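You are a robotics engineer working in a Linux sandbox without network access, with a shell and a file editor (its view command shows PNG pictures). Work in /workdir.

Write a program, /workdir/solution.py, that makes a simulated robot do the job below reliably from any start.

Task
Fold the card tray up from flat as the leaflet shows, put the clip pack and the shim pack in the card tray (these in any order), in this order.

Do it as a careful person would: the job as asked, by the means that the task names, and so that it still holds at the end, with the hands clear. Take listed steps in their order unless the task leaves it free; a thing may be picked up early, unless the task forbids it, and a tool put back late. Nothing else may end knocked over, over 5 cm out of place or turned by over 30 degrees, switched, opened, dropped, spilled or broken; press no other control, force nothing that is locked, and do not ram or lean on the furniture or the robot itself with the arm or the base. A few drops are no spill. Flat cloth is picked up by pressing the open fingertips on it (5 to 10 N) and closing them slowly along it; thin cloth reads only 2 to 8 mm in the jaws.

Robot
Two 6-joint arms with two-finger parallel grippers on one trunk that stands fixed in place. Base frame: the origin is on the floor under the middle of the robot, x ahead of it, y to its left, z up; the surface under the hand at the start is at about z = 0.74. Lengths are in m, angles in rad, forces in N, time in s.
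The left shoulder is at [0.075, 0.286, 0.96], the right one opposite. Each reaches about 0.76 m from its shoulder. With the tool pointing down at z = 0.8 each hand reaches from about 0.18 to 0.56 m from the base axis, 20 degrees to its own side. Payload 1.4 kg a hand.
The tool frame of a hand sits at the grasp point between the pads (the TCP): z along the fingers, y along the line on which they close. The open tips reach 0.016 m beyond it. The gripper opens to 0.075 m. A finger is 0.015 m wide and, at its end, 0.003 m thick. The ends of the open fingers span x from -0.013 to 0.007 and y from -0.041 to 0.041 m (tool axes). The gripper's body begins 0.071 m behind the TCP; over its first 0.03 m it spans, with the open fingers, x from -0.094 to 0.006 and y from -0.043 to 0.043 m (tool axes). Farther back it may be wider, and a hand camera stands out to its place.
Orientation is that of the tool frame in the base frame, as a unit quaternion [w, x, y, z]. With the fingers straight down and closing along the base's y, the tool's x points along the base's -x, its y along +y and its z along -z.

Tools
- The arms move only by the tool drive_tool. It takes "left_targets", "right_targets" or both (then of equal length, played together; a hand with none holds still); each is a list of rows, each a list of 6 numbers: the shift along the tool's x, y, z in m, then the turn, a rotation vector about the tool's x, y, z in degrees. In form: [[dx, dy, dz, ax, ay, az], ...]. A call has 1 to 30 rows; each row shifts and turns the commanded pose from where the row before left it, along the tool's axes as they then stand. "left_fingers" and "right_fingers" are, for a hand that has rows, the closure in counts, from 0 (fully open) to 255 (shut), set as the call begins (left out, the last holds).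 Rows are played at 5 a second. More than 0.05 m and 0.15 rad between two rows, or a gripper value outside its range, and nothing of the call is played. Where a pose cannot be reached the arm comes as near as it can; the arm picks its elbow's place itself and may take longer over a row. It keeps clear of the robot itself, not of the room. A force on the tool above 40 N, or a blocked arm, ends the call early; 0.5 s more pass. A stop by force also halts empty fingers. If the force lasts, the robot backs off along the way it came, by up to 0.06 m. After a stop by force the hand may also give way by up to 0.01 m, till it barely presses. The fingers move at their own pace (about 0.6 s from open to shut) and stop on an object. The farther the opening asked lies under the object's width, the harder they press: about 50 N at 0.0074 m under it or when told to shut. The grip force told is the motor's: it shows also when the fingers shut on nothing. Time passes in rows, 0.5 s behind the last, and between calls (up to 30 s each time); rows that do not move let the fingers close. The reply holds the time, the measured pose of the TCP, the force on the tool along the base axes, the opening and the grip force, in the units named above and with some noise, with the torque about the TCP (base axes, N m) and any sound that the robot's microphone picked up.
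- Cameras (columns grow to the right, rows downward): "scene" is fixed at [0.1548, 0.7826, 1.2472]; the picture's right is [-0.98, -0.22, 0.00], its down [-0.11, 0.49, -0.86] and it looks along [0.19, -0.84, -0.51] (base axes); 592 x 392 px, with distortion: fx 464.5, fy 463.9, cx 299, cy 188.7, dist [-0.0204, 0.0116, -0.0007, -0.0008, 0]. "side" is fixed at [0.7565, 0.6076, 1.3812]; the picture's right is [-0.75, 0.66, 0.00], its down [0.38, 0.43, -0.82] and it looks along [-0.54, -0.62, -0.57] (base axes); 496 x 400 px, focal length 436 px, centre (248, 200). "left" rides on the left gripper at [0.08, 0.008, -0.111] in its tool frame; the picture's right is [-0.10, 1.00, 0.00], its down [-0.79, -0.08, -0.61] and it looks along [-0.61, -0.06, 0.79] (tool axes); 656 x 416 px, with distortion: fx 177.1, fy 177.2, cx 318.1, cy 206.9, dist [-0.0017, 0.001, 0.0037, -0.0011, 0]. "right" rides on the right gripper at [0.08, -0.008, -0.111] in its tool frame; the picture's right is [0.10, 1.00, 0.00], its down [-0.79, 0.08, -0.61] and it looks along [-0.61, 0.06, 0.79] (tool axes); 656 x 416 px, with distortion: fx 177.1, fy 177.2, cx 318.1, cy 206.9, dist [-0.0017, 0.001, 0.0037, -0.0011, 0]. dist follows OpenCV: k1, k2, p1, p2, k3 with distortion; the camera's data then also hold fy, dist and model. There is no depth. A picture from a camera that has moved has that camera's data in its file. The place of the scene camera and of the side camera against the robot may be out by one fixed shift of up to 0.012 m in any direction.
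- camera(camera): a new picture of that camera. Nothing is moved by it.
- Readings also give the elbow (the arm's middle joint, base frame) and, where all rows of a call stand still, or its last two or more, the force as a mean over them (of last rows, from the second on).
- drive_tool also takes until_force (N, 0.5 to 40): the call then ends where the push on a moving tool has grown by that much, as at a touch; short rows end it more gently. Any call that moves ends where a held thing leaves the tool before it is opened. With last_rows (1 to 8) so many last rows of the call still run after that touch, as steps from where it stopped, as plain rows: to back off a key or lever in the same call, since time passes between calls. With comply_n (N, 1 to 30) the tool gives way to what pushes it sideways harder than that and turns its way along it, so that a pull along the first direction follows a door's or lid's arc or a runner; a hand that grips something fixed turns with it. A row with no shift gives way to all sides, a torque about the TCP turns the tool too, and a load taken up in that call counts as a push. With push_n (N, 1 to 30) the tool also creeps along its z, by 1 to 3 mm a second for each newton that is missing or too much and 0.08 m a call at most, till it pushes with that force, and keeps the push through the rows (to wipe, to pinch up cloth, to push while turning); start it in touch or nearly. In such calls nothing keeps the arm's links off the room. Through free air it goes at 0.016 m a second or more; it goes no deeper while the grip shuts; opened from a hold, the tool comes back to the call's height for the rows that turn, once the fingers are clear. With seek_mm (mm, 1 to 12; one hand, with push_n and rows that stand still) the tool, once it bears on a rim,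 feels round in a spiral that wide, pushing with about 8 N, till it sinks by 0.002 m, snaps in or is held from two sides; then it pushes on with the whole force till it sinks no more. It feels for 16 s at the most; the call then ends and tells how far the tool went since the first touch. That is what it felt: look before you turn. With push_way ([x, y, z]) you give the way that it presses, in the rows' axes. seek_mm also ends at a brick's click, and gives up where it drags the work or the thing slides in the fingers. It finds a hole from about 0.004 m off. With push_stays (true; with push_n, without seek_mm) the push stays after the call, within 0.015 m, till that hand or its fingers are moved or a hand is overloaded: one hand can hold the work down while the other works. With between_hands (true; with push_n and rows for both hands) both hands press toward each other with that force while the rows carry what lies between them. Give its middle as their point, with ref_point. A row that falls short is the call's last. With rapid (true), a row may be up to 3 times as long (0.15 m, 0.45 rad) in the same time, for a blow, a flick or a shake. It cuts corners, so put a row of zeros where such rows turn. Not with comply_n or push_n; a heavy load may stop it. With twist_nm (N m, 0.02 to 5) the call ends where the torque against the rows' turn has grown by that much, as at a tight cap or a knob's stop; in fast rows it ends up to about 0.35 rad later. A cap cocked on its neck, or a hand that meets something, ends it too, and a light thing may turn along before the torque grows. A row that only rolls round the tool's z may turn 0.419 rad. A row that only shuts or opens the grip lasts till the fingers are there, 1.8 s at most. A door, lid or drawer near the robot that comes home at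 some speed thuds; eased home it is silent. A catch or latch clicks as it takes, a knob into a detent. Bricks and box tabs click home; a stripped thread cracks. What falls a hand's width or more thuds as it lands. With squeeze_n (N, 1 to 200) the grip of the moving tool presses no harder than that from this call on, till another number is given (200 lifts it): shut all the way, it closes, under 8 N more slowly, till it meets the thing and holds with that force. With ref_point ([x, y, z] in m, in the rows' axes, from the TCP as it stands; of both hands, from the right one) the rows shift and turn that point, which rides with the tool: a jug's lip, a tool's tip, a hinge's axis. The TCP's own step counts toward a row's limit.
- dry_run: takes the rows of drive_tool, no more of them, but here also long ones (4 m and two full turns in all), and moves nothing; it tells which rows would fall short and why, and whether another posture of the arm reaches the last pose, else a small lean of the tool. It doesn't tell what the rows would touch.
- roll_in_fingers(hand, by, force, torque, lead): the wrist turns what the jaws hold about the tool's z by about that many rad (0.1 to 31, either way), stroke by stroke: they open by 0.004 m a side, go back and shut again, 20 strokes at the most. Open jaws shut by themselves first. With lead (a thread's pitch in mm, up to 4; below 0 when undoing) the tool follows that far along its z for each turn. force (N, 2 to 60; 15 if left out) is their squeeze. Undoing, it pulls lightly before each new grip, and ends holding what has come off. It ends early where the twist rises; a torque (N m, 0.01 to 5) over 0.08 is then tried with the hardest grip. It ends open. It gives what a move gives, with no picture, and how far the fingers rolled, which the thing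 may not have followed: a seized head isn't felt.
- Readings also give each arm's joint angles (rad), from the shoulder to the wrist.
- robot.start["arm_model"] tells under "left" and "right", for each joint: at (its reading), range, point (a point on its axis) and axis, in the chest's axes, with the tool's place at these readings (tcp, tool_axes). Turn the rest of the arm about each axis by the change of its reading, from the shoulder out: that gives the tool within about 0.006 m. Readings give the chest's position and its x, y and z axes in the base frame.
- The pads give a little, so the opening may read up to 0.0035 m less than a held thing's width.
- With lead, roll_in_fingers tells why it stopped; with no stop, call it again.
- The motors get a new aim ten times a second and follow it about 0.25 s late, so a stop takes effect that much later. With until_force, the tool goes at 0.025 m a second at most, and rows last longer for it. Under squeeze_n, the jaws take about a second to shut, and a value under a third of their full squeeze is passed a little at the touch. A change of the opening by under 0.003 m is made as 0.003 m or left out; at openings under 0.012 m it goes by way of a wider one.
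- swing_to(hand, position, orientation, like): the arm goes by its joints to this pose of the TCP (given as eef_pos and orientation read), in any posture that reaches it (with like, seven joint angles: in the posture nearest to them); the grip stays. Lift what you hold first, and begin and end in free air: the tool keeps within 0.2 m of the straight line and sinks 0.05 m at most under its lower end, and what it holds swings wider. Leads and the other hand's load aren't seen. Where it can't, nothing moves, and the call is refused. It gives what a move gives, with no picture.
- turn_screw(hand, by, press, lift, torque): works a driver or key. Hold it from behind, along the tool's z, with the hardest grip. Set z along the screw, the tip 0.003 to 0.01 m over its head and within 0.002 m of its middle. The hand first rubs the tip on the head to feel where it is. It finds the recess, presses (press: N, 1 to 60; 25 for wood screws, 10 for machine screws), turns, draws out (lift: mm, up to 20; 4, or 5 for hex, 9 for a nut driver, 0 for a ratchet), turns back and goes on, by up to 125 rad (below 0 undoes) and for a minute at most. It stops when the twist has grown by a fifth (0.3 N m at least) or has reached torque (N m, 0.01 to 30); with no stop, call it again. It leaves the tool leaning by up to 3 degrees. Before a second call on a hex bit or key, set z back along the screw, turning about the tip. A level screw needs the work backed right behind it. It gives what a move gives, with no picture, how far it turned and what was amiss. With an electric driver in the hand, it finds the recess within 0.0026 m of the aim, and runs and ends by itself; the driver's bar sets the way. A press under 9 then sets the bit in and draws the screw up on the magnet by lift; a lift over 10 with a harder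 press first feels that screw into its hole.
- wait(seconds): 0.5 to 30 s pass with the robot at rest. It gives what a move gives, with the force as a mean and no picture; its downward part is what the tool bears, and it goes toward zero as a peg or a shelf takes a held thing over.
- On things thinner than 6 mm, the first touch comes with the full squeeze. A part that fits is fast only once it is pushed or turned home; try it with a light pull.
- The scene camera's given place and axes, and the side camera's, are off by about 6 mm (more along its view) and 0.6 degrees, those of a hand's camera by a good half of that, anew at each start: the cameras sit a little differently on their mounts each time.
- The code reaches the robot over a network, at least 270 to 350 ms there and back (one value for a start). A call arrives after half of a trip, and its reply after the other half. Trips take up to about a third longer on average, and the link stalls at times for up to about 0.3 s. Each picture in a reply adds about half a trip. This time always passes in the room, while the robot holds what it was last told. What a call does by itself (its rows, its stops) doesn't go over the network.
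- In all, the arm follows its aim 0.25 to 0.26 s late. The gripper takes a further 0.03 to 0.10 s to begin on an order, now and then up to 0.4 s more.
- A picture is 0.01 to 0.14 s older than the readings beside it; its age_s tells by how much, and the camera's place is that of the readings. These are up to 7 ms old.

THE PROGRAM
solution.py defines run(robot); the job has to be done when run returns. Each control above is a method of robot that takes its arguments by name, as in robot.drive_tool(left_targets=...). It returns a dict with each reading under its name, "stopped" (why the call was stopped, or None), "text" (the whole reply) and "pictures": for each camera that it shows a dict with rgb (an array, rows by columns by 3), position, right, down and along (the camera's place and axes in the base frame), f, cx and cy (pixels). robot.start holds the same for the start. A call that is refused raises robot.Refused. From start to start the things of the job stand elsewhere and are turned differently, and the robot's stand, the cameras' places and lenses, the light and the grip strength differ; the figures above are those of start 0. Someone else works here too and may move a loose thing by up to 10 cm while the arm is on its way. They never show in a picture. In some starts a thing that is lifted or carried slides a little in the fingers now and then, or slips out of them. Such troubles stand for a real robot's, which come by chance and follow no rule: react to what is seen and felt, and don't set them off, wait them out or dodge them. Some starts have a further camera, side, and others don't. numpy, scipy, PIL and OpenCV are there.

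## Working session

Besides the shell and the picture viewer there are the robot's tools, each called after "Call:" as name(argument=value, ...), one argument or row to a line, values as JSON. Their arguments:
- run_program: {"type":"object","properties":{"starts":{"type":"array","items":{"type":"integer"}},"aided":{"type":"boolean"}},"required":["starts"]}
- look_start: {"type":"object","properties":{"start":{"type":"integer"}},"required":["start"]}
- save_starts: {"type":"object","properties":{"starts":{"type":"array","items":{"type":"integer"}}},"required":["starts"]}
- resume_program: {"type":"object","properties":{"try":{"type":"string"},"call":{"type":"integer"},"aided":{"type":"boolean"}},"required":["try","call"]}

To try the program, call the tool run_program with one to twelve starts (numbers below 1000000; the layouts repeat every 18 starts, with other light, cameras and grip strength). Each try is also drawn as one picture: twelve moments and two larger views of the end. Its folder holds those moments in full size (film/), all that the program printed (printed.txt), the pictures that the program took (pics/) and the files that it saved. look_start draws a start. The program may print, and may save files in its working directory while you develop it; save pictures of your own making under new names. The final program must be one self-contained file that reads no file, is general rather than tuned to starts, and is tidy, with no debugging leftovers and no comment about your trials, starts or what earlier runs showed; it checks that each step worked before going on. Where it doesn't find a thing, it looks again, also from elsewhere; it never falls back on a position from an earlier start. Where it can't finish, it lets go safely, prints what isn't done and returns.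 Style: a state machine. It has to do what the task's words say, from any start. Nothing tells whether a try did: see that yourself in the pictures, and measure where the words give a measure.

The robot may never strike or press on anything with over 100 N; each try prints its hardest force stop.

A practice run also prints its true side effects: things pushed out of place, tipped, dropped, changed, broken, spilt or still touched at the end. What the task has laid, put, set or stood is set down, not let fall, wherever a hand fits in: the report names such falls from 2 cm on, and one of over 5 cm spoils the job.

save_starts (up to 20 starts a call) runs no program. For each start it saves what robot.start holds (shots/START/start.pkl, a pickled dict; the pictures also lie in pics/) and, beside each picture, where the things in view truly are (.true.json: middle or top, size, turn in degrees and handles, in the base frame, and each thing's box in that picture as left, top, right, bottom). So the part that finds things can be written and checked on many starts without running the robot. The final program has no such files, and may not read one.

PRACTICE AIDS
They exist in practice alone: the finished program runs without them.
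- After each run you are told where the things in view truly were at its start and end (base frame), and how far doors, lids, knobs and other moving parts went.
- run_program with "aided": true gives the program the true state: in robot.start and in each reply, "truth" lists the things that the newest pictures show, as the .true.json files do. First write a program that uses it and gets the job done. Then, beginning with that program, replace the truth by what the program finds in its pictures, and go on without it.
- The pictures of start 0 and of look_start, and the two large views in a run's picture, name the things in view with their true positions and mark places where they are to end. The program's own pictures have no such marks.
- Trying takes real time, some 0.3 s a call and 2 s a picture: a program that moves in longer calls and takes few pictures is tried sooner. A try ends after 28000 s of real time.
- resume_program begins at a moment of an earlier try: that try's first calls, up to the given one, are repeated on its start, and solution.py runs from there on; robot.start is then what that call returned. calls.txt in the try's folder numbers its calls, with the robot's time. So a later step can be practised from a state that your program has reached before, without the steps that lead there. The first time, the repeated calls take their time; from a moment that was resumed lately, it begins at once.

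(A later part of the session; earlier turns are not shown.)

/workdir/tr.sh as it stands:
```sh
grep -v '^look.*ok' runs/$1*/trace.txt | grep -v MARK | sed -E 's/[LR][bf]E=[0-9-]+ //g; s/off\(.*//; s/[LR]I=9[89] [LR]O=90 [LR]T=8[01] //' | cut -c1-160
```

```bash
cd /workdir; bash tr.sh 073_start19 | cut -c1-150 | tail -n 150; cat p/z_dev.py
```

```text
up35 212 l p(77 60 10) e(-3 2 -3) F(9 -1 -2) w74.9 | b=38 f=81 tray(427 56 0) 
up50 213 l p(68 60 23) e(-2 2 -2) F(9 -1 -3) w74.9 | b=52 f=81 tray(427 56 0) 
up70 214 l p(64 60 30) e(1 2 -0) F(8 -0 -2) w58.1 | b=67 f=81 tray(427 56 1) 
up90 215 l p(48 60 34) e(-6 2 -1) F(7 -1 0) w40.6 | b=92 f=81 tray(427 56 1) 
up115 216 l p(8 63 24) e(-20 5 -13) F(9 -1 1) w41.0 | b=135 f=81 tray(423 58 3) 
up150 217 l p(4 63 23) e(-5 5 -2) F(-0 1 14) w40.6 | b=141 f=81 tray(422 58 3) 
M 232 W 82 84 E 0 0 0 0 L 0 0 0 R 0 0 0 <- T W 81 83 E -1 -1 -6 -6 L 0 0 0 R 0 0 0 tray(422 58 3) 
swept 243 l p(71 69 29) e(1 2 2) F(-7 2 1) w74.5 | b=76 f=81 tray(422 58 4) 
ear 244 l p(61 70 23) e(-2 3 -3) F(3 0 0) w36.3 | b=79 f=81 tray(422 58 4) 
swept 250 l p(-69 69 25) e(1 2 -1) F(-1 2 3) w74.9 | b=76 f=78 tray(422 58 3) 
ear 251 l p(-59 66 27) e(4 -1 0) F(-3 0 2) w35.5 | b=76 f=82 tray(422 58 3) 
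M 265 W 78 77 E 81 0 81 0 L 0 0 0 R 0 0 0 <- T W 77 76 E 78 -1 78 -6 L 0 0 0 R 0 0 0 tray(422 58 3) 
swept 275 r p(74 -66 31) e(3 1 4) F(-6 -3 2) w74.9 | b=76 f=77 tray(422 58 3) 
ear 276 r p(60 -71 22) e(-3 -4 -5) F(5 1 -0) w35.9 | b=80 f=77 tray(422 58 3) 
swept 282 r p(-60 -65 32) e(11 2 5) F(-2 -3 2) w74.9 | b=75 f=78 tray(422 58 3) 
ear 285 r p(-63 -60 33) e(0 7 7) F(-2 1 3) w10.9 | b=75 f=92 tray(421 57 3) 
M 299 W 82 77 E 81 93 80 80 L 0 0 0 R 0 0 0 <- T W 80 75 E 78 98 78 78 L 0 0 0 R 0 0 0 tray(421 57 2) 
pinch 313 l p(13 183 -1) e(19 -15 2) F(-0 3 9) w0.0 | b=75 f=80 tray(421 57 2) 
lift 316 l p(13 187 -2) e(19 -50 -1) F(-5 0 14) w0.0 | b=75 f=80 tray(421 57 2) 
pinch 327 l p(7 196 -2) e(13 -1 1) F(-2 2 12) w0.0 | b=75 f=80 tray(421 57 2) 
lift 330 l p(7 197 -2) e(13 -39 -2) F(-4 2 16) w0.0 | b=75 f=80 tray(421 57 2) 
M 345 W 82 77 E 81 91 81 79 L 0 0 0 R 0 0 0 <- T W 80 75 E 78 89 78 78 L 0 -0 0 R 0 0 0 tray(421 57 2) 
pinch 360 l p(11 193 -1) e(17 -5 2) F(-0 0 10) w0.0 | b=75 f=80 tray(421 57 2) 
lift 363 l p(11 195 -2) e(17 -42 -1) F(-3 0 16) w0.0 | b=75 f=80 tray(421 57 2) 
pinch 374 l p(-0 198 -2) e(6 0 1) F(1 1 13) w74.1 | b=75 f=80 tray(421 57 2) 
lift 377 l p(0 201 15) e(6 10 1) F(-4 7 11) w57.3 | LI=25 LT=8 b=75 f=80 tray(421 57 2) 
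p0 384 l p(-7 210 18) e(-1 19 1) F(0 18 14) w49.9 | LI=4 LT=-4 b=75 f=80 tray(421 56 2) 
p1 385 l p(-8 130 107) e(-2 3 -9) F(4 2 -1) w49.9 | LI=8 LT=-2 b=75 f=80 tray(421 56 2) 
M 398 W 82 77 E 80 89 81 79 L 0 6 0 R 0 0 0 <- T W 80 75 E 78 89 78 78 L 0 -1 8 R 0 0 0 tray(421 56 2) 
pinch 413 l p(-1 199 -2) e(5 2 1) F(-1 3 12) w70.2 | LI=9 b=75 f=80 tray(421 56 2) 
lift 416 l p(1 201 14) e(7 9 2) F(-6 7 12) w57.3 | LI=35 LT=5 b=75 f=80 tray(421 56 2) 
p0 423 l p(-8 199 16) e(-2 8 -1) F(2 12 9) w49.9 | LI=16 b=75 f=80 tray(421 56 2) 
p1 424 l p(-7 134 100) e(-1 8 -16) F(5 3 -3) w49.9 | LI=24 LO=52 LT=6 b=75 f=79 tray(421 56 2) 
M 437 W 81 76 E 81 91 81 79 L 18 9 17 R 0 0 0 <- T W 79 75 E 79 89 78 78 L 22 1 17 R 0 0 0 tray(421 56 2) 
roll 447 l p(-2 192 26) e(4 -20 -13) F(5 2 -2) w16.4 | LI=18 LO=28 b=75 f=79 tray(421 56 2) 
roll 448 l p(-6 179 46) e(0 -12 -10) F(4 4 -2) w30.0 | LI=20 LO=39 LT=3 b=75 f=79 tray(421 56 2) 
roll 449 l p(-5 151 63) e(1 -5 -4) F(4 4 -1) w30.0 | LI=20 LO=62 LT=3 b=75 f=78 tray(421 56 2) 
roll 450 l p(0 116 75) e(6 -6 0) F(5 2 -1) w30.0 | LI=20 LO=86 LT=3 b=75 f=78 tray(421 56 2) 
roll 451 l p(0 100 72) e(6 -6 -2) F(4 5 -1) w30.0 | LI=25 LO=94 LT=8 b=75 f=78 tray(421 56 2) 
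roll 452 l p(1 93 69) e(7 -6 1) F(4 3 1) w35.9 | LI=35 LO=95 LT=18 b=75 f=78 tray(421 56 2) 
roll 453 l p(1 94 63) e(7 -5 -1) F(-1 1 1) w40.2 | LI=38 LO=94 LT=35 b=75 f=78 tray(421 56 2) 
roll 454 l p(4 88 69) e(10 1 2) F(-1 2 -2) w60.1 | LI=34 LO=94 LT=33 b=75 f=78 tray(421 56 2) 
r1 454 l p(4 88 69) e(10 1 2) F(-1 2 -2) w60.1 | LI=34 LO=94 LT=33 b=75 f=78 tray(421 56 2) 
grip 461 r p(-63 -62 26) e(3 0 2) F(-5 -2 0) w2.0 | LI=33 LO=90 LT=31 b=75 f=92 tray(424 44 2) TILT1 
grip 468 r p(65 -63 17) e(-3 -1 -7) F(9 4 -0) w2.0 | LI=31 LO=90 LT=28 b=88 f=84 tray(424 41 1) 
roll 470 l p(11 82 80) e(17 -2 23) F(-5 4 1) w60.1 | LI=36 LO=90 LT=34 b=88 f=83 tray(424 40 1) 
roll 471 l p(13 77 70) e(19 -7 25) F(-7 3 1) w56.9 | LI=41 LO=90 LT=44 b=88 f=83 tray(424 40 1) 
roll 472 l p(14 79 67) e(20 -8 36) F(-5 1 6) w48.8 | LI=43 LO=88 LT=47 b=88 f=83 tray(424 40 1) 
roll 473 l p(14 84 66) e(20 -9 42) F(-2 -1 9) w35.9 | LI=39 LO=86 LT=52 b=88 f=82 tray(424 40 1) 
r2 473 l p(14 84 66) e(20 -9 42) F(-2 -1 9) w35.9 | LI=39 LO=86 LT=52 b=88 f=82 tray(424 40 1) 
shut 474 l p(13 99 61) e(19 -5 42) F(2 -3 10) w0.0 | LI=33 LO=86 LT=78 b=88 f=83 tray(424 40 1) 
slide 476 l p(13 99 60) e(19 -7 44) F(-3 -2 14) w0.0 | LI=33 LO=86 LT=79 b=88 f=83 tray(424 40 1) 
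slide 477 l p(13 99 59) e(19 -7 47) F(-4 -0 17) w0.0 | LI=34 LO=87 LT=81 b=88 f=83 tray(424 40 1) 
slide 478 l p(20 87 24) e(26 -18 15) F(-0 -3 5) w0.0 | LI=66 LO=89 LT=96 b=88 f=86 tray(424 41 1) 
shut 479 l p(20 88 26) e(26 -16 7) F(5 -6 -1) w0.0 | LI=66 LO=89 LT=96 b=88 f=86 tray(424 41 1) 
slide 481 l p(22 89 27) e(28 -16 11) F(3 -4 5) w0.0 | LI=66 LO=89 LT=96 b=88 f=86 tray(424 41 1) 
slide 482 l p(22 88 24) e(28 -17 12) F(-0 -3 6) w0.0 | LI=66 LO=89 LT=96 b=88 f=86 tray(424 41 1) 
slide 483 l p(23 86 17) e(29 -20 8) F(-1 -2 6) w0.0 | LI=65 LO=89 LT=96 b=88 f=86 tray(424 41 1) 
M 498 W 83 86 E 55 91 55 79 L 54 49 63 R 0 0 0 <- T W 82 84 E 81 88 83 77 L 52 56 41 R 1 0 0 tray(413 53 1) 
roll 508 l p(-3 120 50) e(3 -11 -8) F(5 1 -1) w60.1 | LI=42 LO=59 LT=61 b=83 f=81 tray(413 53 1) 
roll 509 l p(-1 90 62) e(5 -13 -2) F(5 3 -3) w60.1 | LI=42 LO=83 LT=56 b=82 f=79 tray(413 53 1) 
roll 510 l p(0 83 65) e(6 -10 -2) F(5 2 -3) w60.1 | LI=42 LO=91 LT=53 b=82 f=79 tray(413 53 1) 
roll 511 l p(-5 88 60) e(1 1 -7) F(-0 1 -4) w60.1 | LI=41 LO=81 LT=53 b=82 f=79 tray(413 53 1) 
r1 511 l p(-5 88 60) e(1 1 -7) F(-0 1 -4) w60.1 | LI=41 LO=81 LT=53 b=82 f=79 tray(413 53 1) 
grip 518 r p(-60 -62 25) e(6 -0 1) F(-4 -3 1) w2.0 | LI=44 LO=63 LT=61 b=82 f=91 tray(417 34 2) TILT1 
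grip 525 r p(68 -62 23) e(1 0 -1) F(6 1 -0) w2.0 | LI=43 LO=62 LT=59 b=89 f=81 tray(420 30 2) 
roll 527 l p(7 82 79) e(13 -2 22) F(-5 3 1) w60.1 | LI=41 LO=51 LT=57 b=89 f=80 tray(419 30 2) 
roll 528 l p(10 81 69) e(16 -3 24) F(-5 2 0) w56.9 | LI=44 LO=51 LT=62 b=89 f=80 tray(419 30 2) 
roll 529 l p(11 82 66) e(17 -6 35) F(-4 3 6) w48.8 | LI=46 LO=53 LT=64 b=89 f=80 tray(419 30 2) 
roll 530 l p(12 85 65) e(18 -8 41) F(1 -1 11) w35.9 | LI=46 LO=58 LT=64 b=89 f=80 tray(419 30 2) 
r2 530 l p(12 85 65) e(18 -8 41) F(1 -1 11) w35.9 | LI=46 LO=58 LT=64 b=89 f=80 tray(419 30 2) 
shut 531 l p(14 71 62) e(20 -33 43) F(-3 -5 11) w0.0 | LI=54 LO=65 LT=59 b=89 f=82 tray(419 30 2) 
slide 533 l p(14 68 60) e(20 -37 44) F(-2 -4 12) w0.0 | LI=55 LO=67 LT=59 b=89 f=84 tray(419 30 2) 
slide 534 l p(14 60 53) e(20 -45 41) F(-3 -5 13) w0.0 | LI=55 LO=75 LT=59 b=89 f=90 tray(419 30 2) 
slide 535 l p(14 59 51) e(20 -46 42) F(-7 -2 16) w0.0 | LI=56 LO=77 LT=58 b=89 f=92 tray(419 30 2) 
shut 536 l p(13 61 52) e(19 -43 33) F(-5 -6 9) w0.0 | LI=57 LO=76 LT=58 b=89 f=92 tray(419 30 2) 
slide 538 l p(14 62 51) e(20 -44 35) F(-2 -5 14) w0.0 | LI=60 LO=74 LT=56 b=89 f=92 tray(420 30 2) 
slide 539 l p(14 62 51) e(20 -44 39) F(-1 -3 18) w0.0 | LI=60 LO=74 LT=56 b=89 f=92 tray(420 30 2) 
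slide 540 l p(13 62 50) e(19 -44 41) F(-5 -1 21) w0.0 | LI=61 LO=74 LT=56 b=89 f=92 tray(420 30 2) 
M 555 W 83 86 E 100 90 55 79 L 49 47 66 R 0 0 0 <- T W 82 84 E 79 88 81 77 L 46 56 41 R 0 0 0 tray(417 37 2) 
roll 565 l p(-3 120 49) e(3 -11 -9) F(5 1 -2) w60.5 | LI=42 LO=58 LT=61 b=82 f=80 tray(417 37 2) 
roll 566 l p(-1 86 71) e(5 -17 7) F(5 5 -2) w60.8 | LI=42 LO=91 LT=52 b=81 f=78 tray(417 37 2) 
roll 567 l p(-8 83 67) e(-2 -10 0) F(2 3 -3) w60.5 | LI=42 LO=91 LT=52 b=81 f=78 tray(417 37 2) 
roll 568 l p(-12 91 62) e(-6 4 -6) F(0 1 -3) w60.5 | LI=41 LO=78 LT=52 b=81 f=78 tray(417 37 2) 
r1 568 l p(-12 91 62) e(-6 4 -6) F(0 1 -3) w60.5 | LI=41 LO=78 LT=52 b=81 f=78 tray(417 37 2) 
grip 575 r p(-60 -61 25) e(6 1 1) F(-4 -2 2) w2.0 | LI=43 LO=61 LT=60 b=81 f=92 tray(422 18 2) TILT1 
grip 582 r p(68 -64 21) e(0 -2 -3) F(7 2 0) w2.0 | LI=43 LO=58 LT=59 b=89 f=81 tray(423 14 2) 
roll 584 l p(-0 87 78) e(6 3 21) F(-6 3 -1) w60.5 | LI=42 LO=52 LT=56 b=89 f=81 tray(422 14 2) 
roll 585 l p(5 85 70) e(11 0 25) F(-5 3 1) w57.3 | LI=42 LO=51 LT=60 b=89 f=81 tray(422 14 2) 
roll 586 l p(9 83 64) e(15 -4 33) F(-1 1 5) w49.5 | LI=46 LO=54 LT=64 b=89 f=80 tray(422 14 2) 
roll 587 l p(10 86 63) e(16 -7 39) F(2 -2 10) w36.7 | LI=46 LO=59 LT=64 b=89 f=80 tray(422 14 2) 
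r2 587 l p(10 86 63) e(16 -7 39) F(2 -2 10) w36.7 | LI=46 LO=59 LT=64 b=89 f=80 tray(422 14 2) 
shut 588 l p(11 69 61) e(17 -35 42) F(-2 -4 12) w0.0 | LI=56 LO=66 LT=57 b=89 f=83 tray(422 14 2) 
slide 590 l p(11 68 59) e(17 -38 43) F(-3 -5 11) w0.0 | LI=57 LO=67 LT=57 b=89 f=84 tray(422 15 2) 
slide 591 l p(11 61 53) e(17 -44 41) F(-3 -5 13) w0.0 | LI=57 LO=74 LT=57 b=89 f=89 tray(422 15 2) 
slide 592 l p(11 58 50) e(17 -47 41) F(-5 -2 16) w0.0 | LI=58 LO=77 LT=57 b=89 f=92 tray(422 15 2) 
shut 593 l p(10 66 54) e(16 -38 35) F(-5 -5 8) w0.0 | LI=58 LO=72 LT=58 b=89 f=89 tray(422 15 2) 
slide 595 l p(12 65 53) e(18 -40 37) F(-1 -4 14) w0.0 | LI=64 LO=72 LT=52 b=89 f=90 tray(422 15 2) 
slide 596 l p(11 65 52) e(17 -41 40) F(-3 -2 17) w0.0 | LI=66 LO=72 LT=51 b=89 f=90 tray(422 15 2) 
slide 597 l p(11 62 49) e(17 -43 40) F(-3 -2 19) w0.0 | LI=68 LO=75 LT=50 b=89 f=92 tray(422 15 2) 
look l 612 FAILED q0.66 a0.71 s0 tip (-0 -0 -0) tray(418 21 2) 
M 612 W 83 86 E 104 89 41 79 L 56 42 68 R 0 0 0 <- T W 82 84 E 79 88 81 77 L 47 56 41 R 0 0 0 tray(418 21 2) 
M 634 W 82 85 E 55 79 54 72 L 44 26 68 R 0 0 0 <- T W 80 83 E 78 78 78 70 L 40 54 40 R 0 0 0 tray(410 52 2) 
roll 643 l p(-5 115 52) e(1 -16 -7) F(4 0 -2) w60.8 | LI=41 LO=59 LT=59 b=80 f=78 tray(410 52 2) 
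roll 644 l p(-4 86 62) e(2 -17 -2) F(5 3 -4) w60.8 | LI=41 LO=87 LT=55 b=79 f=77 tray(410 52 2) 
roll 645 l p(-9 82 64) e(-3 -10 -3) F(1 3 -2) w60.8 | LI=41 LO=91 LT=52 b=79 f=78 tray(410 52 2) 
roll 646 l p(-15 89 57) e(-9 2 -10) F(1 1 -3) w60.8 | LI=41 LO=79 LT=56 b=79 f=78 tray(410 52 2) 
r1 646 l p(-15 89 57) e(-9 2 -10) F(1 1 -3) w60.8 | LI=41 LO=79 LT=56 b=79 f=78 tray(410 52 2) 
grip 653 r p(-60 -61 25) e(6 1 1) F(-5 -2 1) w2.0 | LI=44 LO=67 LT=61 b=79 f=91 tray(415 40 3) TILT1 
grip 660 r p(63 -65 18) e(-4 -3 -6) F(4 2 -1) w2.0 | LI=44 LO=60 LT=62 b=88 f=81 tray(413 31 3) 
roll 662 l p(-9 89 64) e(-3 6 7) F(-4 3 1) w60.8 | LI=42 LO=74 LT=59 b=88 f=80 tray(410 30 3) 
roll 663 l p(-8 87 60) e(-2 3 15) F(-6 4 3) w56.9 | LI=45 LO=78 LT=61 b=88 f=80 tray(410 30 3) 
roll 664 l p(-6 88 57) e(0 0 26) F(-2 2 8) w48.8 | LI=47 LO=82 LT=61 b=88 f=80 tray(410 30 3) 
roll 665 l p(-5 92 57) e(1 -1 33) F(-2 1 14) w36.3 | LI=48 LO=85 LT=62 b=88 f=80 tray(410 30 3) 
r2 665 l p(-5 92 57) e(1 -1 33) F(-2 1 14) w36.3 | LI=48 LO=85 LT=62 b=88 f=80 tray(410 30 3) 
shut 666 l p(-6 99 58) e(0 -5 39) F(-2 -0 15) w7.8 | LI=109 LO=90 LT=50 b=88 f=81 tray(410 30 3) 
slide 668 l p(-6 100 57) e(0 -6 41) F(-5 1 20) w9.4 | LI=92 LO=89 LT=59 b=88 f=82 tray(410 30 3) 
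slide 669 l p(-6 100 56) e(0 -6 44) F(-6 1 25) w9.4 | LI=92 LO=88 LT=59 b=88 f=82 tray(410 30 2) 
slide 670 l p(-6 100 55) e(0 -6 46) F(-3 1 29) w9.4 | LI=91 LO=88 LT=59 b=88 f=82 tray(410 30 2) 
shut 671 l p(-6 100 57) e(-0 -4 38) F(-2 -2 16) w7.0 | LI=113 LO=90 LT=53 b=88 f=82 tray(410 30 2) 
slide 673 l p(-6 100 56) e(0 -6 40) F(-3 2 25) w8.6 | LI=96 LO=89 LT=60 b=88 f=83 tray(410 30 2) 
slide 674 l p(-6 100 56) e(-0 -6 44) F(-0 1 30) w8.6 | LI=96 LO=89 LT=61 b=88 f=83 tray(410 30 2) 
slide 675 l p(-7 100 52) e(-1 -5 43) F(-3 2 31) w8.6 | LI=95 LO=89 LT=61 b=88 f=83 tray(410 30 2) 
look l 690 FAILED q0.65 a0.69 s0 tip (0 0 0) tray(410 30 2) 
M 690 W 83 86 E 47 79 44 70 L 59 37 68 R 0 0 0 <- T W 82 84 E 81 78 82 70 L 52 50 62 R 0 0 0 tray(410 30 2) 
roll 700 l p(-4 118 52) e(2 -13 -6) F(3 1 -1) w60.1 | LI=62 LO=52 LT=50 b=84 f=82 tray(410 30 2) 
roll 701 l p(-1 87 66) e(5 -16 1) F(5 2 -2) w60.1 | LI=59 LO=87 LT=50 b=82 f=80 tray(410 30 2) 
roll 702 l p(-11 84 68) e(-5 -9 2) F(2 2 -3) w60.1 | LI=59 LO=90 LT=50 b=82 f=80 tray(410 30 2) 
roll 703 l p(-15 93 69) e(-9 5 2) F(0 2 -3) w60.1 | LI=59 LO=78 LT=50 b=82 f=80 tray(410 30 2) 
r1 703 l p(-15 93 69) e(-9 5 2) F(0 2 -3) w60.1 | LI=59 LO=78 LT=50 b=82 f=80 tray(410 30 2) 
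grip 710 r p(-59 -60 26) e(7 2 2) F(-4 -3 1) w2.0 | LI=59 LO=49 LT=52 b=82 f=91 tray(417 11 3) TILT2 
grip 717 r p(64 -63 20) e(-3 -1 -4) F(6 2 -1) w2.0 | LI=59 LO=48 LT=52 b=88 f=82 tray(414 11 3) 
roll 719 l p(-5 89 73) e(1 6 16) F(-5 3 0) w60.1 | LI=59 LO=48 LT=52 b=88 f=82 tray(414 11 3) 
roll 720 l p(-0 87 64) e(6 3 19) F(-4 4 1) w56.9 | LI=60 LO=48 LT=54 b=88 f=82 tray(414 11 3) 
roll 721 l p(1 87 62) e(7 -1 31) F(-3 3 6) w49.1 | LI=60 LO=48 LT=54 b=88 f=81 tray(414 11 3) 
roll 722 l p(2 89 61) e(8 -4 37) F(2 -2 11) w36.3 | LI=60 LO=53 LT=55 b=88 f=81 tray(414 11 3) 
r2 722 l p(2 89 61) e(8 -4 37) F(2 -2 11) w36.3 | LI=60 LO=53 LT=55 b=88 f=81 tray(414 11 3) 
shut 723 l p(4 70 58) e(10 -34 39) F(-2 -3 12) w0.0 | LI=66 LO=65 LT=50 b=88 f=86 tray(414 11 3) 
slide 725 l p(4 70 57) e(10 -35 41) F(-2 -4 14) w0.0 | LI=68 LO=65 LT=49 b=89 f=87 tray(414 11 3) 
slide 726 l p(4 70 55) e(10 -35 43) F(-3 -3 18) w0.0 | LI=72 LO=66 LT=45 b=89 f=87 tray(414 11 3) 
slide 727 l p(4 69 54) e(10 -36 45) F(-4 -2 20) w0.0 | LI=76 LO=67 LT=42 b=89 f=88 tray(414 11 3) 
shut 728 l p(3 70 55) e(9 -34 36) F(-5 -5 11) w0.0 | LI=76 LO=67 LT=41 b=89 f=88 tray(414 11 3) 
slide 730 l p(4 69 54) e(10 -36 38) F(-1 -3 18) w0.0 | LI=81 LO=68 LT=37 b=89 f=88 tray(414 11 3) 
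slide 731 l p(4 69 53) e(10 -37 41) F(-2 -2 22) w0.0 | LI=83 LO=69 LT=35 b=89 f=88 tray(414 11 3) 
slide 732 l p(4 68 52) e(10 -38 43) F(-4 -2 24) w0.0 | LI=84 LO=70 LT=34 b=89 f=89 tray(414 11 3) 
look l 747 FAILED q0.62 a0.68 s0 tip (-0 -0 -0) tray(410 18 3) 
M 747 W 83 85 E 105 80 49 71 L 54 41 68 R 0 0 0 <- T W 82 84 E 81 79 82 70 L 51 48 62 R 0 0 0 tray(410 18 3) 
M 769 W 83 85 E 98 79 64 72 L 44 40 68 R 0 0 0 <- T W 81 83 E 78 78 79 70 L 40 49 62 R 0 0 0 tray(413 56 4) 
* Not done: the tray is not folded; the clip pack is not in the tray; the shim pack is not in the tray.
cpu 105

# ================================================================ development harness
import pickle, copy, time
np.set_printoptions(precision=4, suppress=True, linewidth=200)
class Dev:
    n=0;log=[];states={};truth=None;last={};J=None;V=1;r=None
    @staticmethod
    def things(): return {t['name']:t for t in Dev.truth or []}
    @staticmethod
    def angles():
        sh={'right':'R','left':'L','front':'f','back':'b','ear':'E','outer':'O','inner':'I','wall':'','top':'T'}
        return ' '.join(sorted(''.join(sh[w] for w in n.split()[2:])+'=%.0f'%t['now'] for n,t in Dev.things().items() if 'now' in t and abs(t['now'])>1.4))
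    @staticmethod
    def off():
        t=Dev.things().get('card tray');T=Dev.J.rig.tray
        return '' if not t else 'tray(%.0f %.0f %.0f)%s off(%.0f %.0f %.0f)'%(*np.array(t['centre'][:2])*1000,wrap(t['yaw']+90),' TILT%d'%t['tilt'] if t['tilt'] else '',*(T[:2,3]-t['centre'][:2])*1000,wrap(yaw_of(T)-t['yaw']-90))
L1=lambda v:'('+' '.join('%.0f'%x for x in v)+')'
class Proxy:
    def __init__(s,robot): s.robot=robot;s.start=robot.start;s.Refused=robot.Refused;Dev.truth=robot.start.get('truth');Dev.r=robot.start
    def __getattr__(s,k):
        def f(**a):
            r=getattr(s.robot,k)(**a);Dev.n+=1;Dev.truth=r.get('truth') or Dev.truth
            if Dev.J is not None and Dev.J.work is not None: Dev.A.update(true_angles(Dev.truth,Dev.J.rig.tray))
            if k!='camera':
                Dev.r=r;Dev.log.append(dict(kind=k,n=Dev.n,a={i:v for i,v in a.items() if 'targets' not in i},r={i:v for i,v in r.items() if i!='pictures'}))
                if r['stopped'] and (Dev.V>1 or 'held thing' not in r['stopped']): print('STOP',Dev.n,r['stopped'][:110])
                for l in r['text'].split('\n'):
                    if not l.startswith(('t:','left_','right_','chest','stops so')) and 'joints allow' not in l and l.strip() and not (r['stopped'] and r['stopped'] in l): print('  !',Dev.n,l[:200])
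            else: Dev.log.append(dict(kind='cam',n=Dev.n,name=a['camera'],c=r['pictures'][a['camera']],truth=r.get('truth')))
            return r
        return f
def say(tag,*hs,v=1):
    if Dev.V<v: return
    g=Dev.J.rig;R=g.tray[:3,:3].T
    print(tag,Dev.n,*['%s p%s e%s F%s w%.1f'%(h[0],L1(1000*apply(g.here(h),TIP)),L1(1000*(apply(g.here(h),TIP)-apply(g.aimed(h),TIP))),L1(R@np.array(Dev.r[h+'_ft_force'])),g.arms[h].gap) for h in hs],'|',Dev.angles(),Dev.off())
def flat_(o):
    if isinstance(o,dict) and type(o) is dict: return {k:flat_(v) for k,v in o.items()}
    if isinstance(o,(list,tuple)): return type(o)(flat_(v) for v in o)
    if isinstance(o,(Pack,Bench,Arm,Kinematics)): return {'__c':type(o).__name__,'d':flat_(o.__dict__)}
    return copy.deepcopy(o)
def unflat_(o):
    if type(o) is dict and '__c' in o:
        C=globals()[o['__c']];x=C.__new__(C);x.__dict__.update(unflat_(o['d']));return x
    if type(o) is dict: return {k:unflat_(v) for k,v in o.items()}
    if isinstance(o,(list,tuple)): return type(o)(unflat_(v) for v in o)
    return o
def mark(name):
    J=Dev.J;d=lambda o,*ex:flat_({k:v for k,v in o.__dict__.items() if k not in ex})
    if name.startswith('decide'): return
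    Dev.states[name]=dict(n=Dev.n,job=d(J,'rig','eyes','hands','porter'),rig=d(J.rig,'robot'),eyes=d(J.eyes,'rig'),bench=flat_(J.porter.bench))
    if Dev.V>0: print('MARK',name,J.state[1:])
def restore(robot,st):
    J=Job.__new__(Job);J.__dict__.update(unflat_(st['job']));J.rig=Rig.__new__(Rig);J.rig.__dict__.update(unflat_(st['rig']));J.rig.robot=robot
    J.eyes=Eyes.__new__(Eyes);J.eyes.__dict__.update(unflat_(st['eyes']));J.eyes.rig=J.rig;Dev.n=st['n']
    J.hands=Hands(J.rig,J.eyes);J.porter=Porter(J.rig,J.eyes,list(J.packs.values()));J.porter.bench=unflat_(st['bench'])
    return J
_look=Eyes.look
def _l(s,hand,view=None):
    b=s.rig.here(hand);T0=s.rig.tray;view=view or s.rig.view(hand);cam=view.pose;a0=dict(s.angles);s.area=1;v=_look(s,hand,view);e=[e for e in Dev.log if e['kind']=='cam' and e['c'] is view.lens][-1]
    e.update(before=inv(cam)@T0,after=inv(s.rig.camera_pose(hand))@s.rig.tray,seen=view.tray if v else None,tray=s.rig.tray,angles0=a0,angles=dict(s.angles),gap=s.rig.arms[hand].gap,loaded=s.loaded)
    if Dev.V>0: print('look',hand[0],e['n'],'ok' if v else 'FAILED','q%.2f a%.2f s%.0f'%(s.quality,s.area,getattr(s.rig,'surprise',0)),'tip',L1(1000*(apply(s.rig.here(hand),TIP)-apply(b,TIP))),Dev.off())
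    return v
Eyes.look=_l
def fmt(A): return 'W %.0f %.0f E %.0f %.0f %.0f %.0f L %.0f %.0f %.0f R %.0f %.0f %.0f'%tuple(A.get(k,np.nan)+.01 for k in FOLDS)
def report(J,views):
    Dev.A.update(true_angles(Dev.truth,J.rig.tray));Dev.log.append(dict(kind='inspect',n=Dev.n,views=[e['n'] for e in Dev.log if e['kind']=='cam' and any(e['c'] is v.lens for v in views)],A=dict(Dev.A),M=dict(J.eyes.angles)))
    print('M',Dev.n,fmt(J.eyes.angles),*(['<- T',fmt(Dev.A)] if Dev.truth else []),Dev.off())
def pk(p):
    t=Dev.things().get(p.name);s='' if p.pose is None else L1([*p.pose[:3,3]*1000,yaw_of(p.pose)])
    return s+('' if not t else ' T'+L1([*np.array(t['centre'][:2])*1000,t['foot_top_z'][0]*1000,wrap(t['yaw']-90),t['tilt']]))
Dev.A={}
def true_angles(truth,tray):
    A={};T={t['name']:t for t in truth or []}
    for n,t in T.items():
        if 'now' not in t: continue
        x,y,_=apply(inv(tray),t['pivot']);side=1 if x>0 else -1;end=1 if y>0 else -1
        A[('ear',side,end) if 'ear' in n else ('outer',end) if 'outer' in n else ('inner',end) if 'inner' in n else ('top',end) if 'top' in n else ('wall',side)]=t['now']
    return A
def print(*a,_p=print,**k):
    with open('trace.txt','a') as f: _p(*a,file=f)
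    if Dev.loud or str(a[0]).startswith(('*','TROUBLE','STOP')): _p(*a,**k)
Dev.loud=True
def run(robot):
    Dev.loud=False
    Dev.J=None;Dev.log=[];Dev.states={};Dev.n=0;Dev.A={};robot=Proxy(robot);t0=time.process_time();Dev.J=J=restore(robot,STATE) if STATE else Job(robot)
    try: job(J)
    except Trouble as e: print('TROUBLE',e)
    finally:
        mark('end');print('cpu %.0f'%(time.process_time()-t0));pickle.dump(Dev.states,open('states.pkl','wb'));pickle.dump(dict(log=Dev.log,blank=J.eyes.blank),open('log.pkl','wb'))
```

```bash
cd /workdir; for r in 073_start0 073_start31 073_start21; do echo == $r; bash tr.sh $r | grep -E '^(roll|r2|shut|slide|pinch|lift |p1|  !|TROUBLE|STOP)' | cut -c1-110 | tail -n 46; done
```

```text
== 073_start0
pinch 76 r p(-105 -71 -5) e(-8 -5 -3) F(1 1 26) w62.5 |  tray(393 -23 5) 
pinch 101 r p(-106 -70 -5) e(-9 -4 -3) F(0 1 26) w61.1 | b=8 tray(391 -23 5) 
pinch 158 r p(96 -65 -8) e(-1 1 -6) F(-0 0 25) w63.6 | b=82 tray(394 -23 7) 
pinch 183 r p(96 -64 -7) e(-1 2 -5) F(-1 1 26) w61.8 | b=82 f=8 tray(388 -22 5) 
pinch 331 l p(-7 200 -5) e(-1 3 -2) F(3 -1 20) w73.3 | b=79 f=74 tray(400 -21 0) 
lift 334 l p(-5 199 12) e(1 4 -3) F(-2 2 20) w65.1 | RI=18 RT=13 b=79 f=75 tray(400 -21 0) 
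p1 342 l p(-4 132 112) e(2 5 -4) F(1 2 -3) w50.0 | RI=18 RO=56 RT=8 b=79 f=75 tray(400 -21 0) 
roll 365 l p(-8 214 37) e(-2 2 -2) F(3 2 -3) w16.6 | RI=10 RO=25 b=79 f=75 tray(400 -21 0) 
roll 366 l p(-6 193 55) e(0 2 -2) F(5 2 -3) w29.6 | RI=12 RO=39 RT=3 b=79 f=75 tray(400 -21 0) 
roll 367 l p(-7 159 67) e(-1 3 0) F(4 4 -2) w29.6 | RI=13 RO=60 RT=4 b=79 f=75 tray(400 -21 0) 
roll 368 l p(-5 120 77) e(1 -3 1) F(5 1 -2) w29.6 | RI=13 RO=85 RT=4 b=78 f=75 tray(400 -21 0) 
roll 369 l p(-8 103 76) e(-2 -4 2) F(1 4 2) w29.6 | RI=17 RO=93 RT=9 b=78 f=75 tray(400 -21 0) 
roll 370 l p(-8 93 68) e(-2 -6 -1) F(-1 3 1) w36.6 | RI=24 RO=94 RT=28 b=78 f=75 tray(400 -21 0) 
roll 371 l p(-8 93 60) e(-2 -6 -4) F(-5 2 6) w40.0 | RI=25 RO=94 RT=48 b=78 f=75 tray(400 -21 0) 
roll 372 l p(-6 88 64) e(-0 0 -3) F(-5 4 2) w59.6 | RI=22 RO=94 RT=47 b=78 f=75 tray(400 -21 0) 
roll 388 l p(-6 77 52) e(0 -7 -5) F(-5 5 1) w59.9 | RI=23 RO=90 RT=73 b=85 f=89 tray(406 -28 0) 
roll 389 l p(-5 78 39) e(1 -7 -6) F(-6 4 3) w57.0 | RI=23 RO=90 RT=90 b=85 f=89 tray(406 -28 0) 
roll 390 l p(-5 82 24) e(1 -6 -7) F(0 -0 5) w48.8 | RI=36 RO=90 RT=95 b=85 f=89 tray(406 -29 0) 
roll 391 l p(-6 88 18) e(-0 -5 -6) F(-1 -1 4) w36.3 | RI=48 RO=90 RT=99 b=86 f=89 tray(405 -29 0) 
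r2 391 l p(-6 88 18) e(-0 -5 -6) F(-1 -1 4) w36.3 | RI=48 RO=90 RT=99 b=86 f=89 tray(405 -29 0) 
shut 392 l p(-6 101 18) e(-0 -3 -1) F(6 -4 5) w8.5 | RI=109 RO=90 RT=71 b=85 f=89 tray(404 -29 0) 
slide 394 l p(-7 101 15) e(-1 -4 -1) F(0 -1 10) w9.2 | RI=103 RO=90 RT=78 b=85 f=89 tray(404 -29 0) 
  ! 395 heard: click, click
slide 395 l p(-6 101 1) e(-0 -4 -11) F(-1 -2 9) w9.6 | RI=99 RO=90 RT=82 b=88 f=89 tray(404 -29 0) 
pinch 424 r p(-7 -202 -6) e(-1 -4 -3) F(2 2 21) w72.2 | b=88 f=90 tray(403 -26 0) 
lift 427 r p(-5 -200 12) e(1 -4 -3) F(-2 -2 20) w64.8 | LI=17 LT=14 b=88 f=90 tray(403 -26 0) 
p1 435 r p(-5 -133 113) e(1 -6 -3) F(5 -3 -0) w50.0 | LI=20 LO=54 LT=10 b=87 f=88 tray(403 -26 0) 
roll 458 r p(-7 -215 37) e(-1 -3 -2) F(3 -2 -2) w15.9 | LI=10 LO=24 b=87 f=88 tray(402 -23 -1) 
roll 459 r p(-5 -194 54) e(1 -4 -2) F(5 -3 -2) w30.0 | LI=15 LO=35 LT=5 b=87 f=87 tray(402 -23 -1) 
roll 460 r p(-6 -160 67) e(0 -4 -1) F(6 -4 -2) w30.0 | LI=14 LO=57 LT=5 b=87 f=87 tray(402 -23 -1) 
roll 461 r p(-6 -120 77) e(-0 3 2) F(5 -3 -2) w30.0 | LI=14 LO=83 LT=5 b=87 f=87 tray(402 -23 -1) 
roll 462 r p(-9 -104 74) e(-3 2 0) F(5 -3 -2) w30.0 | LI=17 LO=90 LT=9 b=87 f=87 tray(402 -23 -1) 
roll 463 r p(-10 -96 67) e(-4 4 -2) F(-1 -2 1) w35.9 | LI=24 LO=90 LT=34 b=87 f=87 tray(402 -23 -1) 
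roll 464 r p(-9 -96 60) e(-3 3 -4) F(-1 -1 2) w40.0 | LI=23 LO=90 LT=53 b=87 f=87 tray(402 -23 -1) 
roll 465 r p(-7 -89 63) e(-1 -2 -4) F(-2 -2 -0) w59.9 | LI=20 LO=90 LT=53 b=87 f=87 tray(402 -23 -1) 
roll 481 r p(-6 -78 52) e(0 6 -5) F(-4 -3 2) w59.9 | LI=22 LO=90 LT=73 b=91 f=90 tray(407 -16 -1) 
roll 482 r p(-5 -78 38) e(1 6 -7) F(-5 -5 2) w57.0 | LI=21 LO=90 LT=92 b=91 f=90 tray(407 -16 -1) 
roll 483 r p(-6 -82 24) e(0 5 -7) F(-1 -0 4) w49.2 | LI=31 LO=90 LT=100 b=91 f=90 tray(407 -15 -1) 
roll 484 r p(-7 -89 17) e(-1 4 -7) F(0 1 5) w36.3 | LI=47 LO=90 LT=100 b=91 f=90 tray(407 -15 -1) 
r2 484 r p(-7 -89 17) e(-1 4 -7) F(0 1 5) w36.3 | LI=47 LO=90 LT=100 b=91 f=90 tray(407 -15 -1) 
shut 485 r p(-7 -103 16) e(-1 1 -3) F(4 4 5) w8.5 | LI=110 LO=90 LT=71 b=91 f=89 tray(405 -15 0) 
slide 487 r p(-7 -103 14) e(-1 3 -2) F(-0 2 10) w9.2 | LI=104 LO=90 LT=76 b=91 f=89 tray(405 -15 0) 
  ! 488 heard: click, click
slide 488 r p(-7 -103 3) e(-1 3 -9) F(-0 2 9) w9.6 | LI=98 LO=90 LT=82 b=91 f=89 tray(405 -15 0) 
== 073_start31
pinch 89 l p(-98 69 -5) e(-1 3 -3) F(-2 1 25) w64.3 |  tray(419 33 -3) 
pinch 114 l p(-97 72 -5) e(-0 6 -3) F(-1 -0 24) w62.8 | f=9 tray(420 32 -3) 
pinch 202 l p(96 65 -7) e(-1 -1 -5) F(3 -1 24) w59.5 | f=87 tray(422 32 -5) 
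pinch 227 l p(98 65 -7) e(1 -1 -4) F(-1 -1 25) w60.6 | b=7 f=87 tray(421 32 -4) 
pinch 354 l p(-5 201 -5) e(1 3 -2) F(0 -2 24) w74.0 | b=76 f=84 tray(415 35 -1) 
lift 357 l p(-4 200 12) e(2 5 -3) F(-4 3 20) w63.1 | LI=19 LT=12 b=76 f=84 tray(415 34 -1) 
p1 365 l p(-4 132 111) e(2 5 -5) F(5 3 -0) w49.6 | LI=18 LO=56 LT=8 b=76 f=82 tray(415 34 -1) 
roll 388 l p(-5 215 38) e(1 2 -2) F(4 3 -2) w16.3 | LI=11 LO=25 b=76 f=82 tray(415 34 -1) 
roll 389 l p(-5 196 54) e(1 5 -2) F(5 4 -1) w30.3 | LI=13 LO=38 LT=3 b=76 f=82 tray(415 34 -1) 
roll 390 l p(-6 161 66) e(0 4 -1) F(3 4 -1) w30.3 | LI=13 LO=59 LT=4 b=76 f=81 tray(415 34 -1) 
roll 391 l p(-6 119 78) e(0 -3 2) F(6 3 -1) w30.3 | LI=13 LO=86 LT=4 b=76 f=81 tray(415 34 -1) 
roll 392 l p(-8 103 73) e(-2 -4 -1) F(5 5 -0) w30.3 | LI=19 LO=92 LT=11 b=76 f=81 tray(415 34 -1) 
roll 393 l p(-7 93 65) e(-1 -6 -3) F(1 2 1) w36.3 | LI=24 LO=93 LT=36 b=76 f=81 tray(415 34 -1) 
roll 394 l p(-7 95 58) e(-1 -4 -6) F(-0 1 2) w40.5 | LI=24 LO=92 LT=55 b=76 f=81 tray(415 34 -1) 
roll 395 l p(-7 89 62) e(-1 2 -5) F(-1 2 -1) w60.4 | LI=21 LO=92 LT=51 b=76 f=81 tray(415 34 -1) 
roll 411 l p(-7 78 51) e(-1 -5 -6) F(-7 4 2) w60.4 | LI=22 LO=90 LT=74 b=89 f=90 tray(418 24 -1) 
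roll 412 l p(-7 79 38) e(-1 -6 -7) F(-5 4 3) w57.4 | LI=22 LO=90 LT=92 b=89 f=89 tray(418 24 -1) 
roll 413 l p(-6 82 26) e(-0 -5 -5) F(-2 1 5) w49.6 | LI=28 LO=90 LT=100 b=88 f=89 tray(418 23 -1) 
roll 414 l p(-6 90 18) e(-0 -3 -6) F(-1 -1 5) w34.5 | LI=48 LO=90 LT=100 b=88 f=89 tray(418 23 -1) 
r2 414 l p(-6 90 18) e(-0 -3 -6) F(-1 -1 5) w34.5 | LI=48 LO=90 LT=100 b=88 f=89 tray(418 23 -1) 
shut 415 l p(-6 102 17) e(0 -2 -2) F(7 -3 7) w8.5 | LI=106 LO=90 LT=75 b=88 f=88 tray(417 23 -1) 
slide 417 l p(-6 102 16) e(-0 -3 -0) F(-1 -2 11) w9.3 | LI=102 LO=90 LT=78 b=88 f=88 tray(417 23 -1) 
  ! 418 heard: click, click
slide 418 l p(-6 102 15) e(0 -3 3) F(-0 -2 15) w9.5 | LI=100 LO=90 LT=81 b=88 f=88 tray(417 23 -1) 
pinch 447 r p(-7 -201 -5) e(-1 -3 -2) F(1 -1 18) w73.3 | b=88 f=88 tray(416 25 -2) 
lift 450 r p(-6 -201 12) e(0 -6 -3) F(-1 -3 19) w62.2 | RI=24 RT=8 b=88 f=88 tray(416 26 -2) 
p1 458 r p(-3 -129 115) e(3 -3 -1) F(1 -3 -3) w50.1 | RI=20 RO=56 RT=9 b=87 f=88 tray(417 25 -2) 
roll 481 r p(-5 -215 38) e(1 -2 -2) F(3 -2 -2) w16.2 | RI=11 RO=24 b=87 f=88 tray(416 28 -2) 
roll 482 r p(-5 -193 56) e(1 -3 0) F(6 -2 -2) w30.1 | RI=16 RO=36 RT=5 b=87 f=88 tray(416 28 -2) 
roll 483 r p(-6 -159 68) e(-0 -2 1) F(4 -2 -1) w30.1 | RI=15 RO=58 RT=5 b=87 f=88 tray(416 28 -2) 
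roll 484 r p(-9 -118 78) e(-3 4 3) F(1 -2 -2) w30.1 | RI=15 RO=84 RT=5 b=87 f=88 tray(416 28 -2) 
roll 485 r p(-8 -101 77) e(-2 6 3) F(-5 -3 2) w30.1 | RI=21 RO=90 RT=11 b=87 f=88 tray(416 28 -2) 
roll 486 r p(-7 -93 69) e(-1 6 1) F(-4 -3 3) w36.2 | RI=26 RO=90 RT=33 b=87 f=88 tray(416 28 -2) 
roll 487 r p(-7 -91 59) e(-1 8 -5) F(-5 -2 4) w40.4 | RI=26 RO=90 RT=55 b=87 f=88 tray(416 28 -2) 
roll 488 r p(-5 -86 61) e(1 1 -6) F(-5 -3 1) w60.4 | RI=22 RO=90 RT=55 b=87 f=88 tray(416 28 -2) 
roll 504 r p(-6 -79 52) e(-0 5 -5) F(-5 -5 2) w60.4 | RI=24 RO=90 RT=71 b=89 f=91 tray(424 32 -2) 
roll 505 r p(-5 -80 38) e(1 5 -7) F(-6 -7 3) w57.4 | RI=24 RO=90 RT=90 b=89 f=91 tray(424 32 -2) 
roll 506 r p(-7 -84 25) e(-1 4 -6) F(-1 -2 4) w49.5 | RI=30 RO=90 RT=100 b=89 f=91 tray(424 33 -2) 
roll 507 r p(-8 -91 16) e(-2 2 -8) F(-3 0 3) w36.9 | RI=50 RO=90 RT=99 b=89 f=91 tray(423 34 -2) 
r2 507 r p(-8 -91 16) e(-2 2 -8) F(-3 0 3) w36.9 | RI=50 RO=90 RT=99 b=89 f=91 tray(423 34 -2) 
shut 508 r p(-9 -103 16) e(-3 1 -3) F(6 4 5) w8.4 | RI=111 RO=90 RT=69 b=88 f=91 tray(422 34 -2) 
  ! 510 heard: click, click
slide 510 r p(-9 -103 12) e(-3 2 -4) F(1 2 9) w9.5 | RI=99 RO=90 RT=81 b=88 f=91 tray(422 34 -2) 
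slide (-40 69 0) 556 r p(-99 -338 158) e(-1 1 1) F(4 0 -0) w74.8 | RI=98 RO=90 RT=81 b=89 f=91 tray(422 34 -2)
== 073_start21
pinch 109 l p(-105 70 -4) e(-8 4 -2) F(-1 1 27) w63.7 |  tray(391 69 1) 
pinch 134 l p(-105 72 -6) e(-8 6 -4) F(-2 0 28) w63.3 | f=8 tray(392 68 1) 
pinch 191 l p(97 66 -6) e(-0 -0 -4) F(1 -0 25) w60.2 | f=81 tray(398 68 -2) 
pinch 216 l p(95 66 -6) e(-2 -0 -3) F(-2 -0 27) w63.7 | b=7 f=81 tray(396 68 -2) 
pinch 343 l p(-4 202 -4) e(2 4 -1) F(1 -2 25) w71.7 | b=76 f=76 tray(387 72 3) 
lift 346 l p(-3 200 12) e(3 4 -2) F(-2 3 18) w62.6 | LI=23 LT=8 b=76 f=76 tray(387 72 3) 
p1 354 l p(-3 133 111) e(3 6 -5) F(5 4 -1) w49.7 | LI=20 LO=54 LT=9 b=76 f=76 tray(388 72 3) 
roll 377 l p(-8 214 38) e(-2 2 -2) F(1 3 -2) w16.4 | LI=11 LO=24 b=76 f=75 tray(388 72 3) 
roll 378 l p(-7 195 55) e(-1 4 -1) F(4 3 -2) w29.4 | LI=13 LO=37 LT=3 b=76 f=75 tray(388 72 3) 
roll 379 l p(-6 159 67) e(-0 3 -0) F(5 4 -1) w29.4 | LI=14 LO=59 LT=5 b=76 f=75 tray(388 72 3) 
roll 380 l p(-8 119 78) e(-2 -4 3) F(3 2 -1) w29.4 | LI=14 LO=85 LT=5 b=76 f=75 tray(388 72 3) 
roll 381 l p(-8 102 77) e(-2 -4 2) F(3 3 -1) w29.4 | LI=17 LO=93 LT=8 b=76 f=75 tray(388 72 3) 
roll 382 l p(-8 93 70) e(-2 -7 2) F(0 2 2) w36.4 | LI=25 LO=94 LT=25 b=76 f=75 tray(388 72 3) 
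roll 383 l p(-7 93 62) e(-1 -6 -3) F(0 -0 2) w39.9 | LI=25 LO=93 LT=47 b=76 f=75 tray(388 72 3) 
roll 384 l p(-7 90 64) e(-1 3 -4) F(1 3 -1) w60.5 | LI=22 LO=94 LT=46 b=76 f=75 tray(388 72 3) 
roll 400 l p(-8 78 52) e(-2 -5 -5) F(-5 2 3) w60.9 | LI=23 LO=90 LT=73 b=89 f=84 tray(392 61 3) 
roll 401 l p(-7 77 39) e(-1 -7 -6) F(-4 3 3) w56.7 | LI=27 LO=90 LT=86 b=89 f=84 tray(392 61 3) 
roll 402 l p(-7 81 25) e(-1 -6 -6) F(-1 -1 5) w48.6 | LI=38 LO=90 LT=94 b=89 f=85 tray(392 60 3) 
roll 403 l p(-6 88 16) e(-0 -5 -8) F(-1 -1 4) w36.0 | LI=49 LO=90 LT=99 b=89 f=86 tray(392 60 3) 
r2 403 l p(-6 88 16) e(-0 -5 -8) F(-1 -1 4) w36.0 | LI=49 LO=90 LT=99 b=89 f=86 tray(392 60 3) 
shut 404 l p(-7 100 16) e(-1 -4 -3) F(4 -4 9) w8.4 | LI=110 LO=90 LT=70 b=89 f=85 tray(391 60 3) 
slide 406 l p(-7 100 14) e(-1 -5 -2) F(1 -3 11) w9.5 | LI=101 LO=90 LT=79 b=89 f=85 tray(391 60 3) 
  ! 407 heard: click, click
slide 407 l p(-7 100 5) e(-1 -5 -7) F(0 -2 10) w9.5 | LI=100 LO=90 LT=81 b=89 f=87 tray(391 60 3) 
pinch 436 r p(-6 -202 -4) e(-0 -4 -1) F(2 2 21) w73.1 | b=89 f=88 tray(389 64 2) 
lift 439 r p(-5 -200 13) e(1 -5 -2) F(-3 -3 20) w63.0 | RI=18 RT=13 b=90 f=88 tray(390 64 2) 
p1 447 r p(-6 -133 114) e(0 -6 -2) F(0 -2 -2) w50.0 | RI=19 RO=54 RT=12 b=86 f=86 tray(390 64 2) 
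roll 470 r p(-11 -214 37) e(-5 -1 -2) F(2 -2 -3) w16.4 | RI=12 RO=21 RT=5 b=87 f=87 tray(389 66 2) 
roll 471 r p(-8 -194 55) e(-2 -4 -2) F(3 -2 -2) w30.4 | RI=14 RO=35 RT=7 b=85 f=86 tray(389 66 2) 
roll 472 r p(-7 -159 70) e(-1 -3 2) F(4 -1 -1) w30.4 | RI=14 RO=58 RT=7 b=85 f=86 tray(389 66 2) 
roll 473 r p(-6 -119 80) e(0 3 4) F(-0 -2 -2) w30.4 | RI=14 RO=82 RT=7 b=86 f=86 tray(389 66 2) 
roll 474 r p(-7 -102 79) e(-1 5 5) F(-4 -4 3) w30.4 | RI=17 RO=90 RT=11 b=86 f=86 tray(389 66 2) 
roll 475 r p(-6 -91 69) e(-0 8 1) F(-5 -3 5) w36.7 | RI=24 RO=90 RT=34 b=86 f=86 tray(389 66 2) 
roll 476 r p(-6 -92 58) e(-0 7 -6) F(-6 -2 4) w39.9 | RI=24 RO=87 RT=60 b=86 f=87 tray(389 66 2) 
roll 477 r p(-5 -85 63) e(1 2 -4) F(-3 -3 1) w60.5 | RI=18 RO=90 RT=56 b=86 f=87 tray(389 66 2) 
roll 493 r p(-2 -77 52) e(4 7 -5) F(-6 -5 2) w60.9 | RI=22 RO=90 RT=73 b=90 f=91 tray(394 69 2) 
roll 494 r p(-1 -76 38) e(5 9 -7) F(-5 -5 3) w56.7 | RI=22 RO=90 RT=93 b=90 f=91 tray(394 69 2) 
roll 495 r p(-2 -79 26) e(4 8 -5) F(1 1 4) w48.6 | RI=30 RO=90 RT=100 b=90 f=91 tray(394 69 2) 
roll 496 r p(-3 -87 18) e(3 6 -6) F(0 1 4) w35.3 | RI=49 RO=90 RT=100 b=90 f=91 tray(394 69 2) 
r2 496 r p(-3 -87 18) e(3 6 -6) F(0 1 4) w35.3 | RI=49 RO=90 RT=100 b=90 f=91 tray(394 69 2) 
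shut 497 r p(-4 -101 18) e(2 3 -1) F(6 4 4) w8.4 | RI=107 RO=90 RT=73 b=90 f=91 tray(393 69 3) 
  ! 499 heard: click, click
slide 499 r p(-4 -101 16) e(2 4 -0) F(3 3 11) w9.5 | RI=100 RO=90 RT=80 b=90 f=91 tray(393 69 3) 
```

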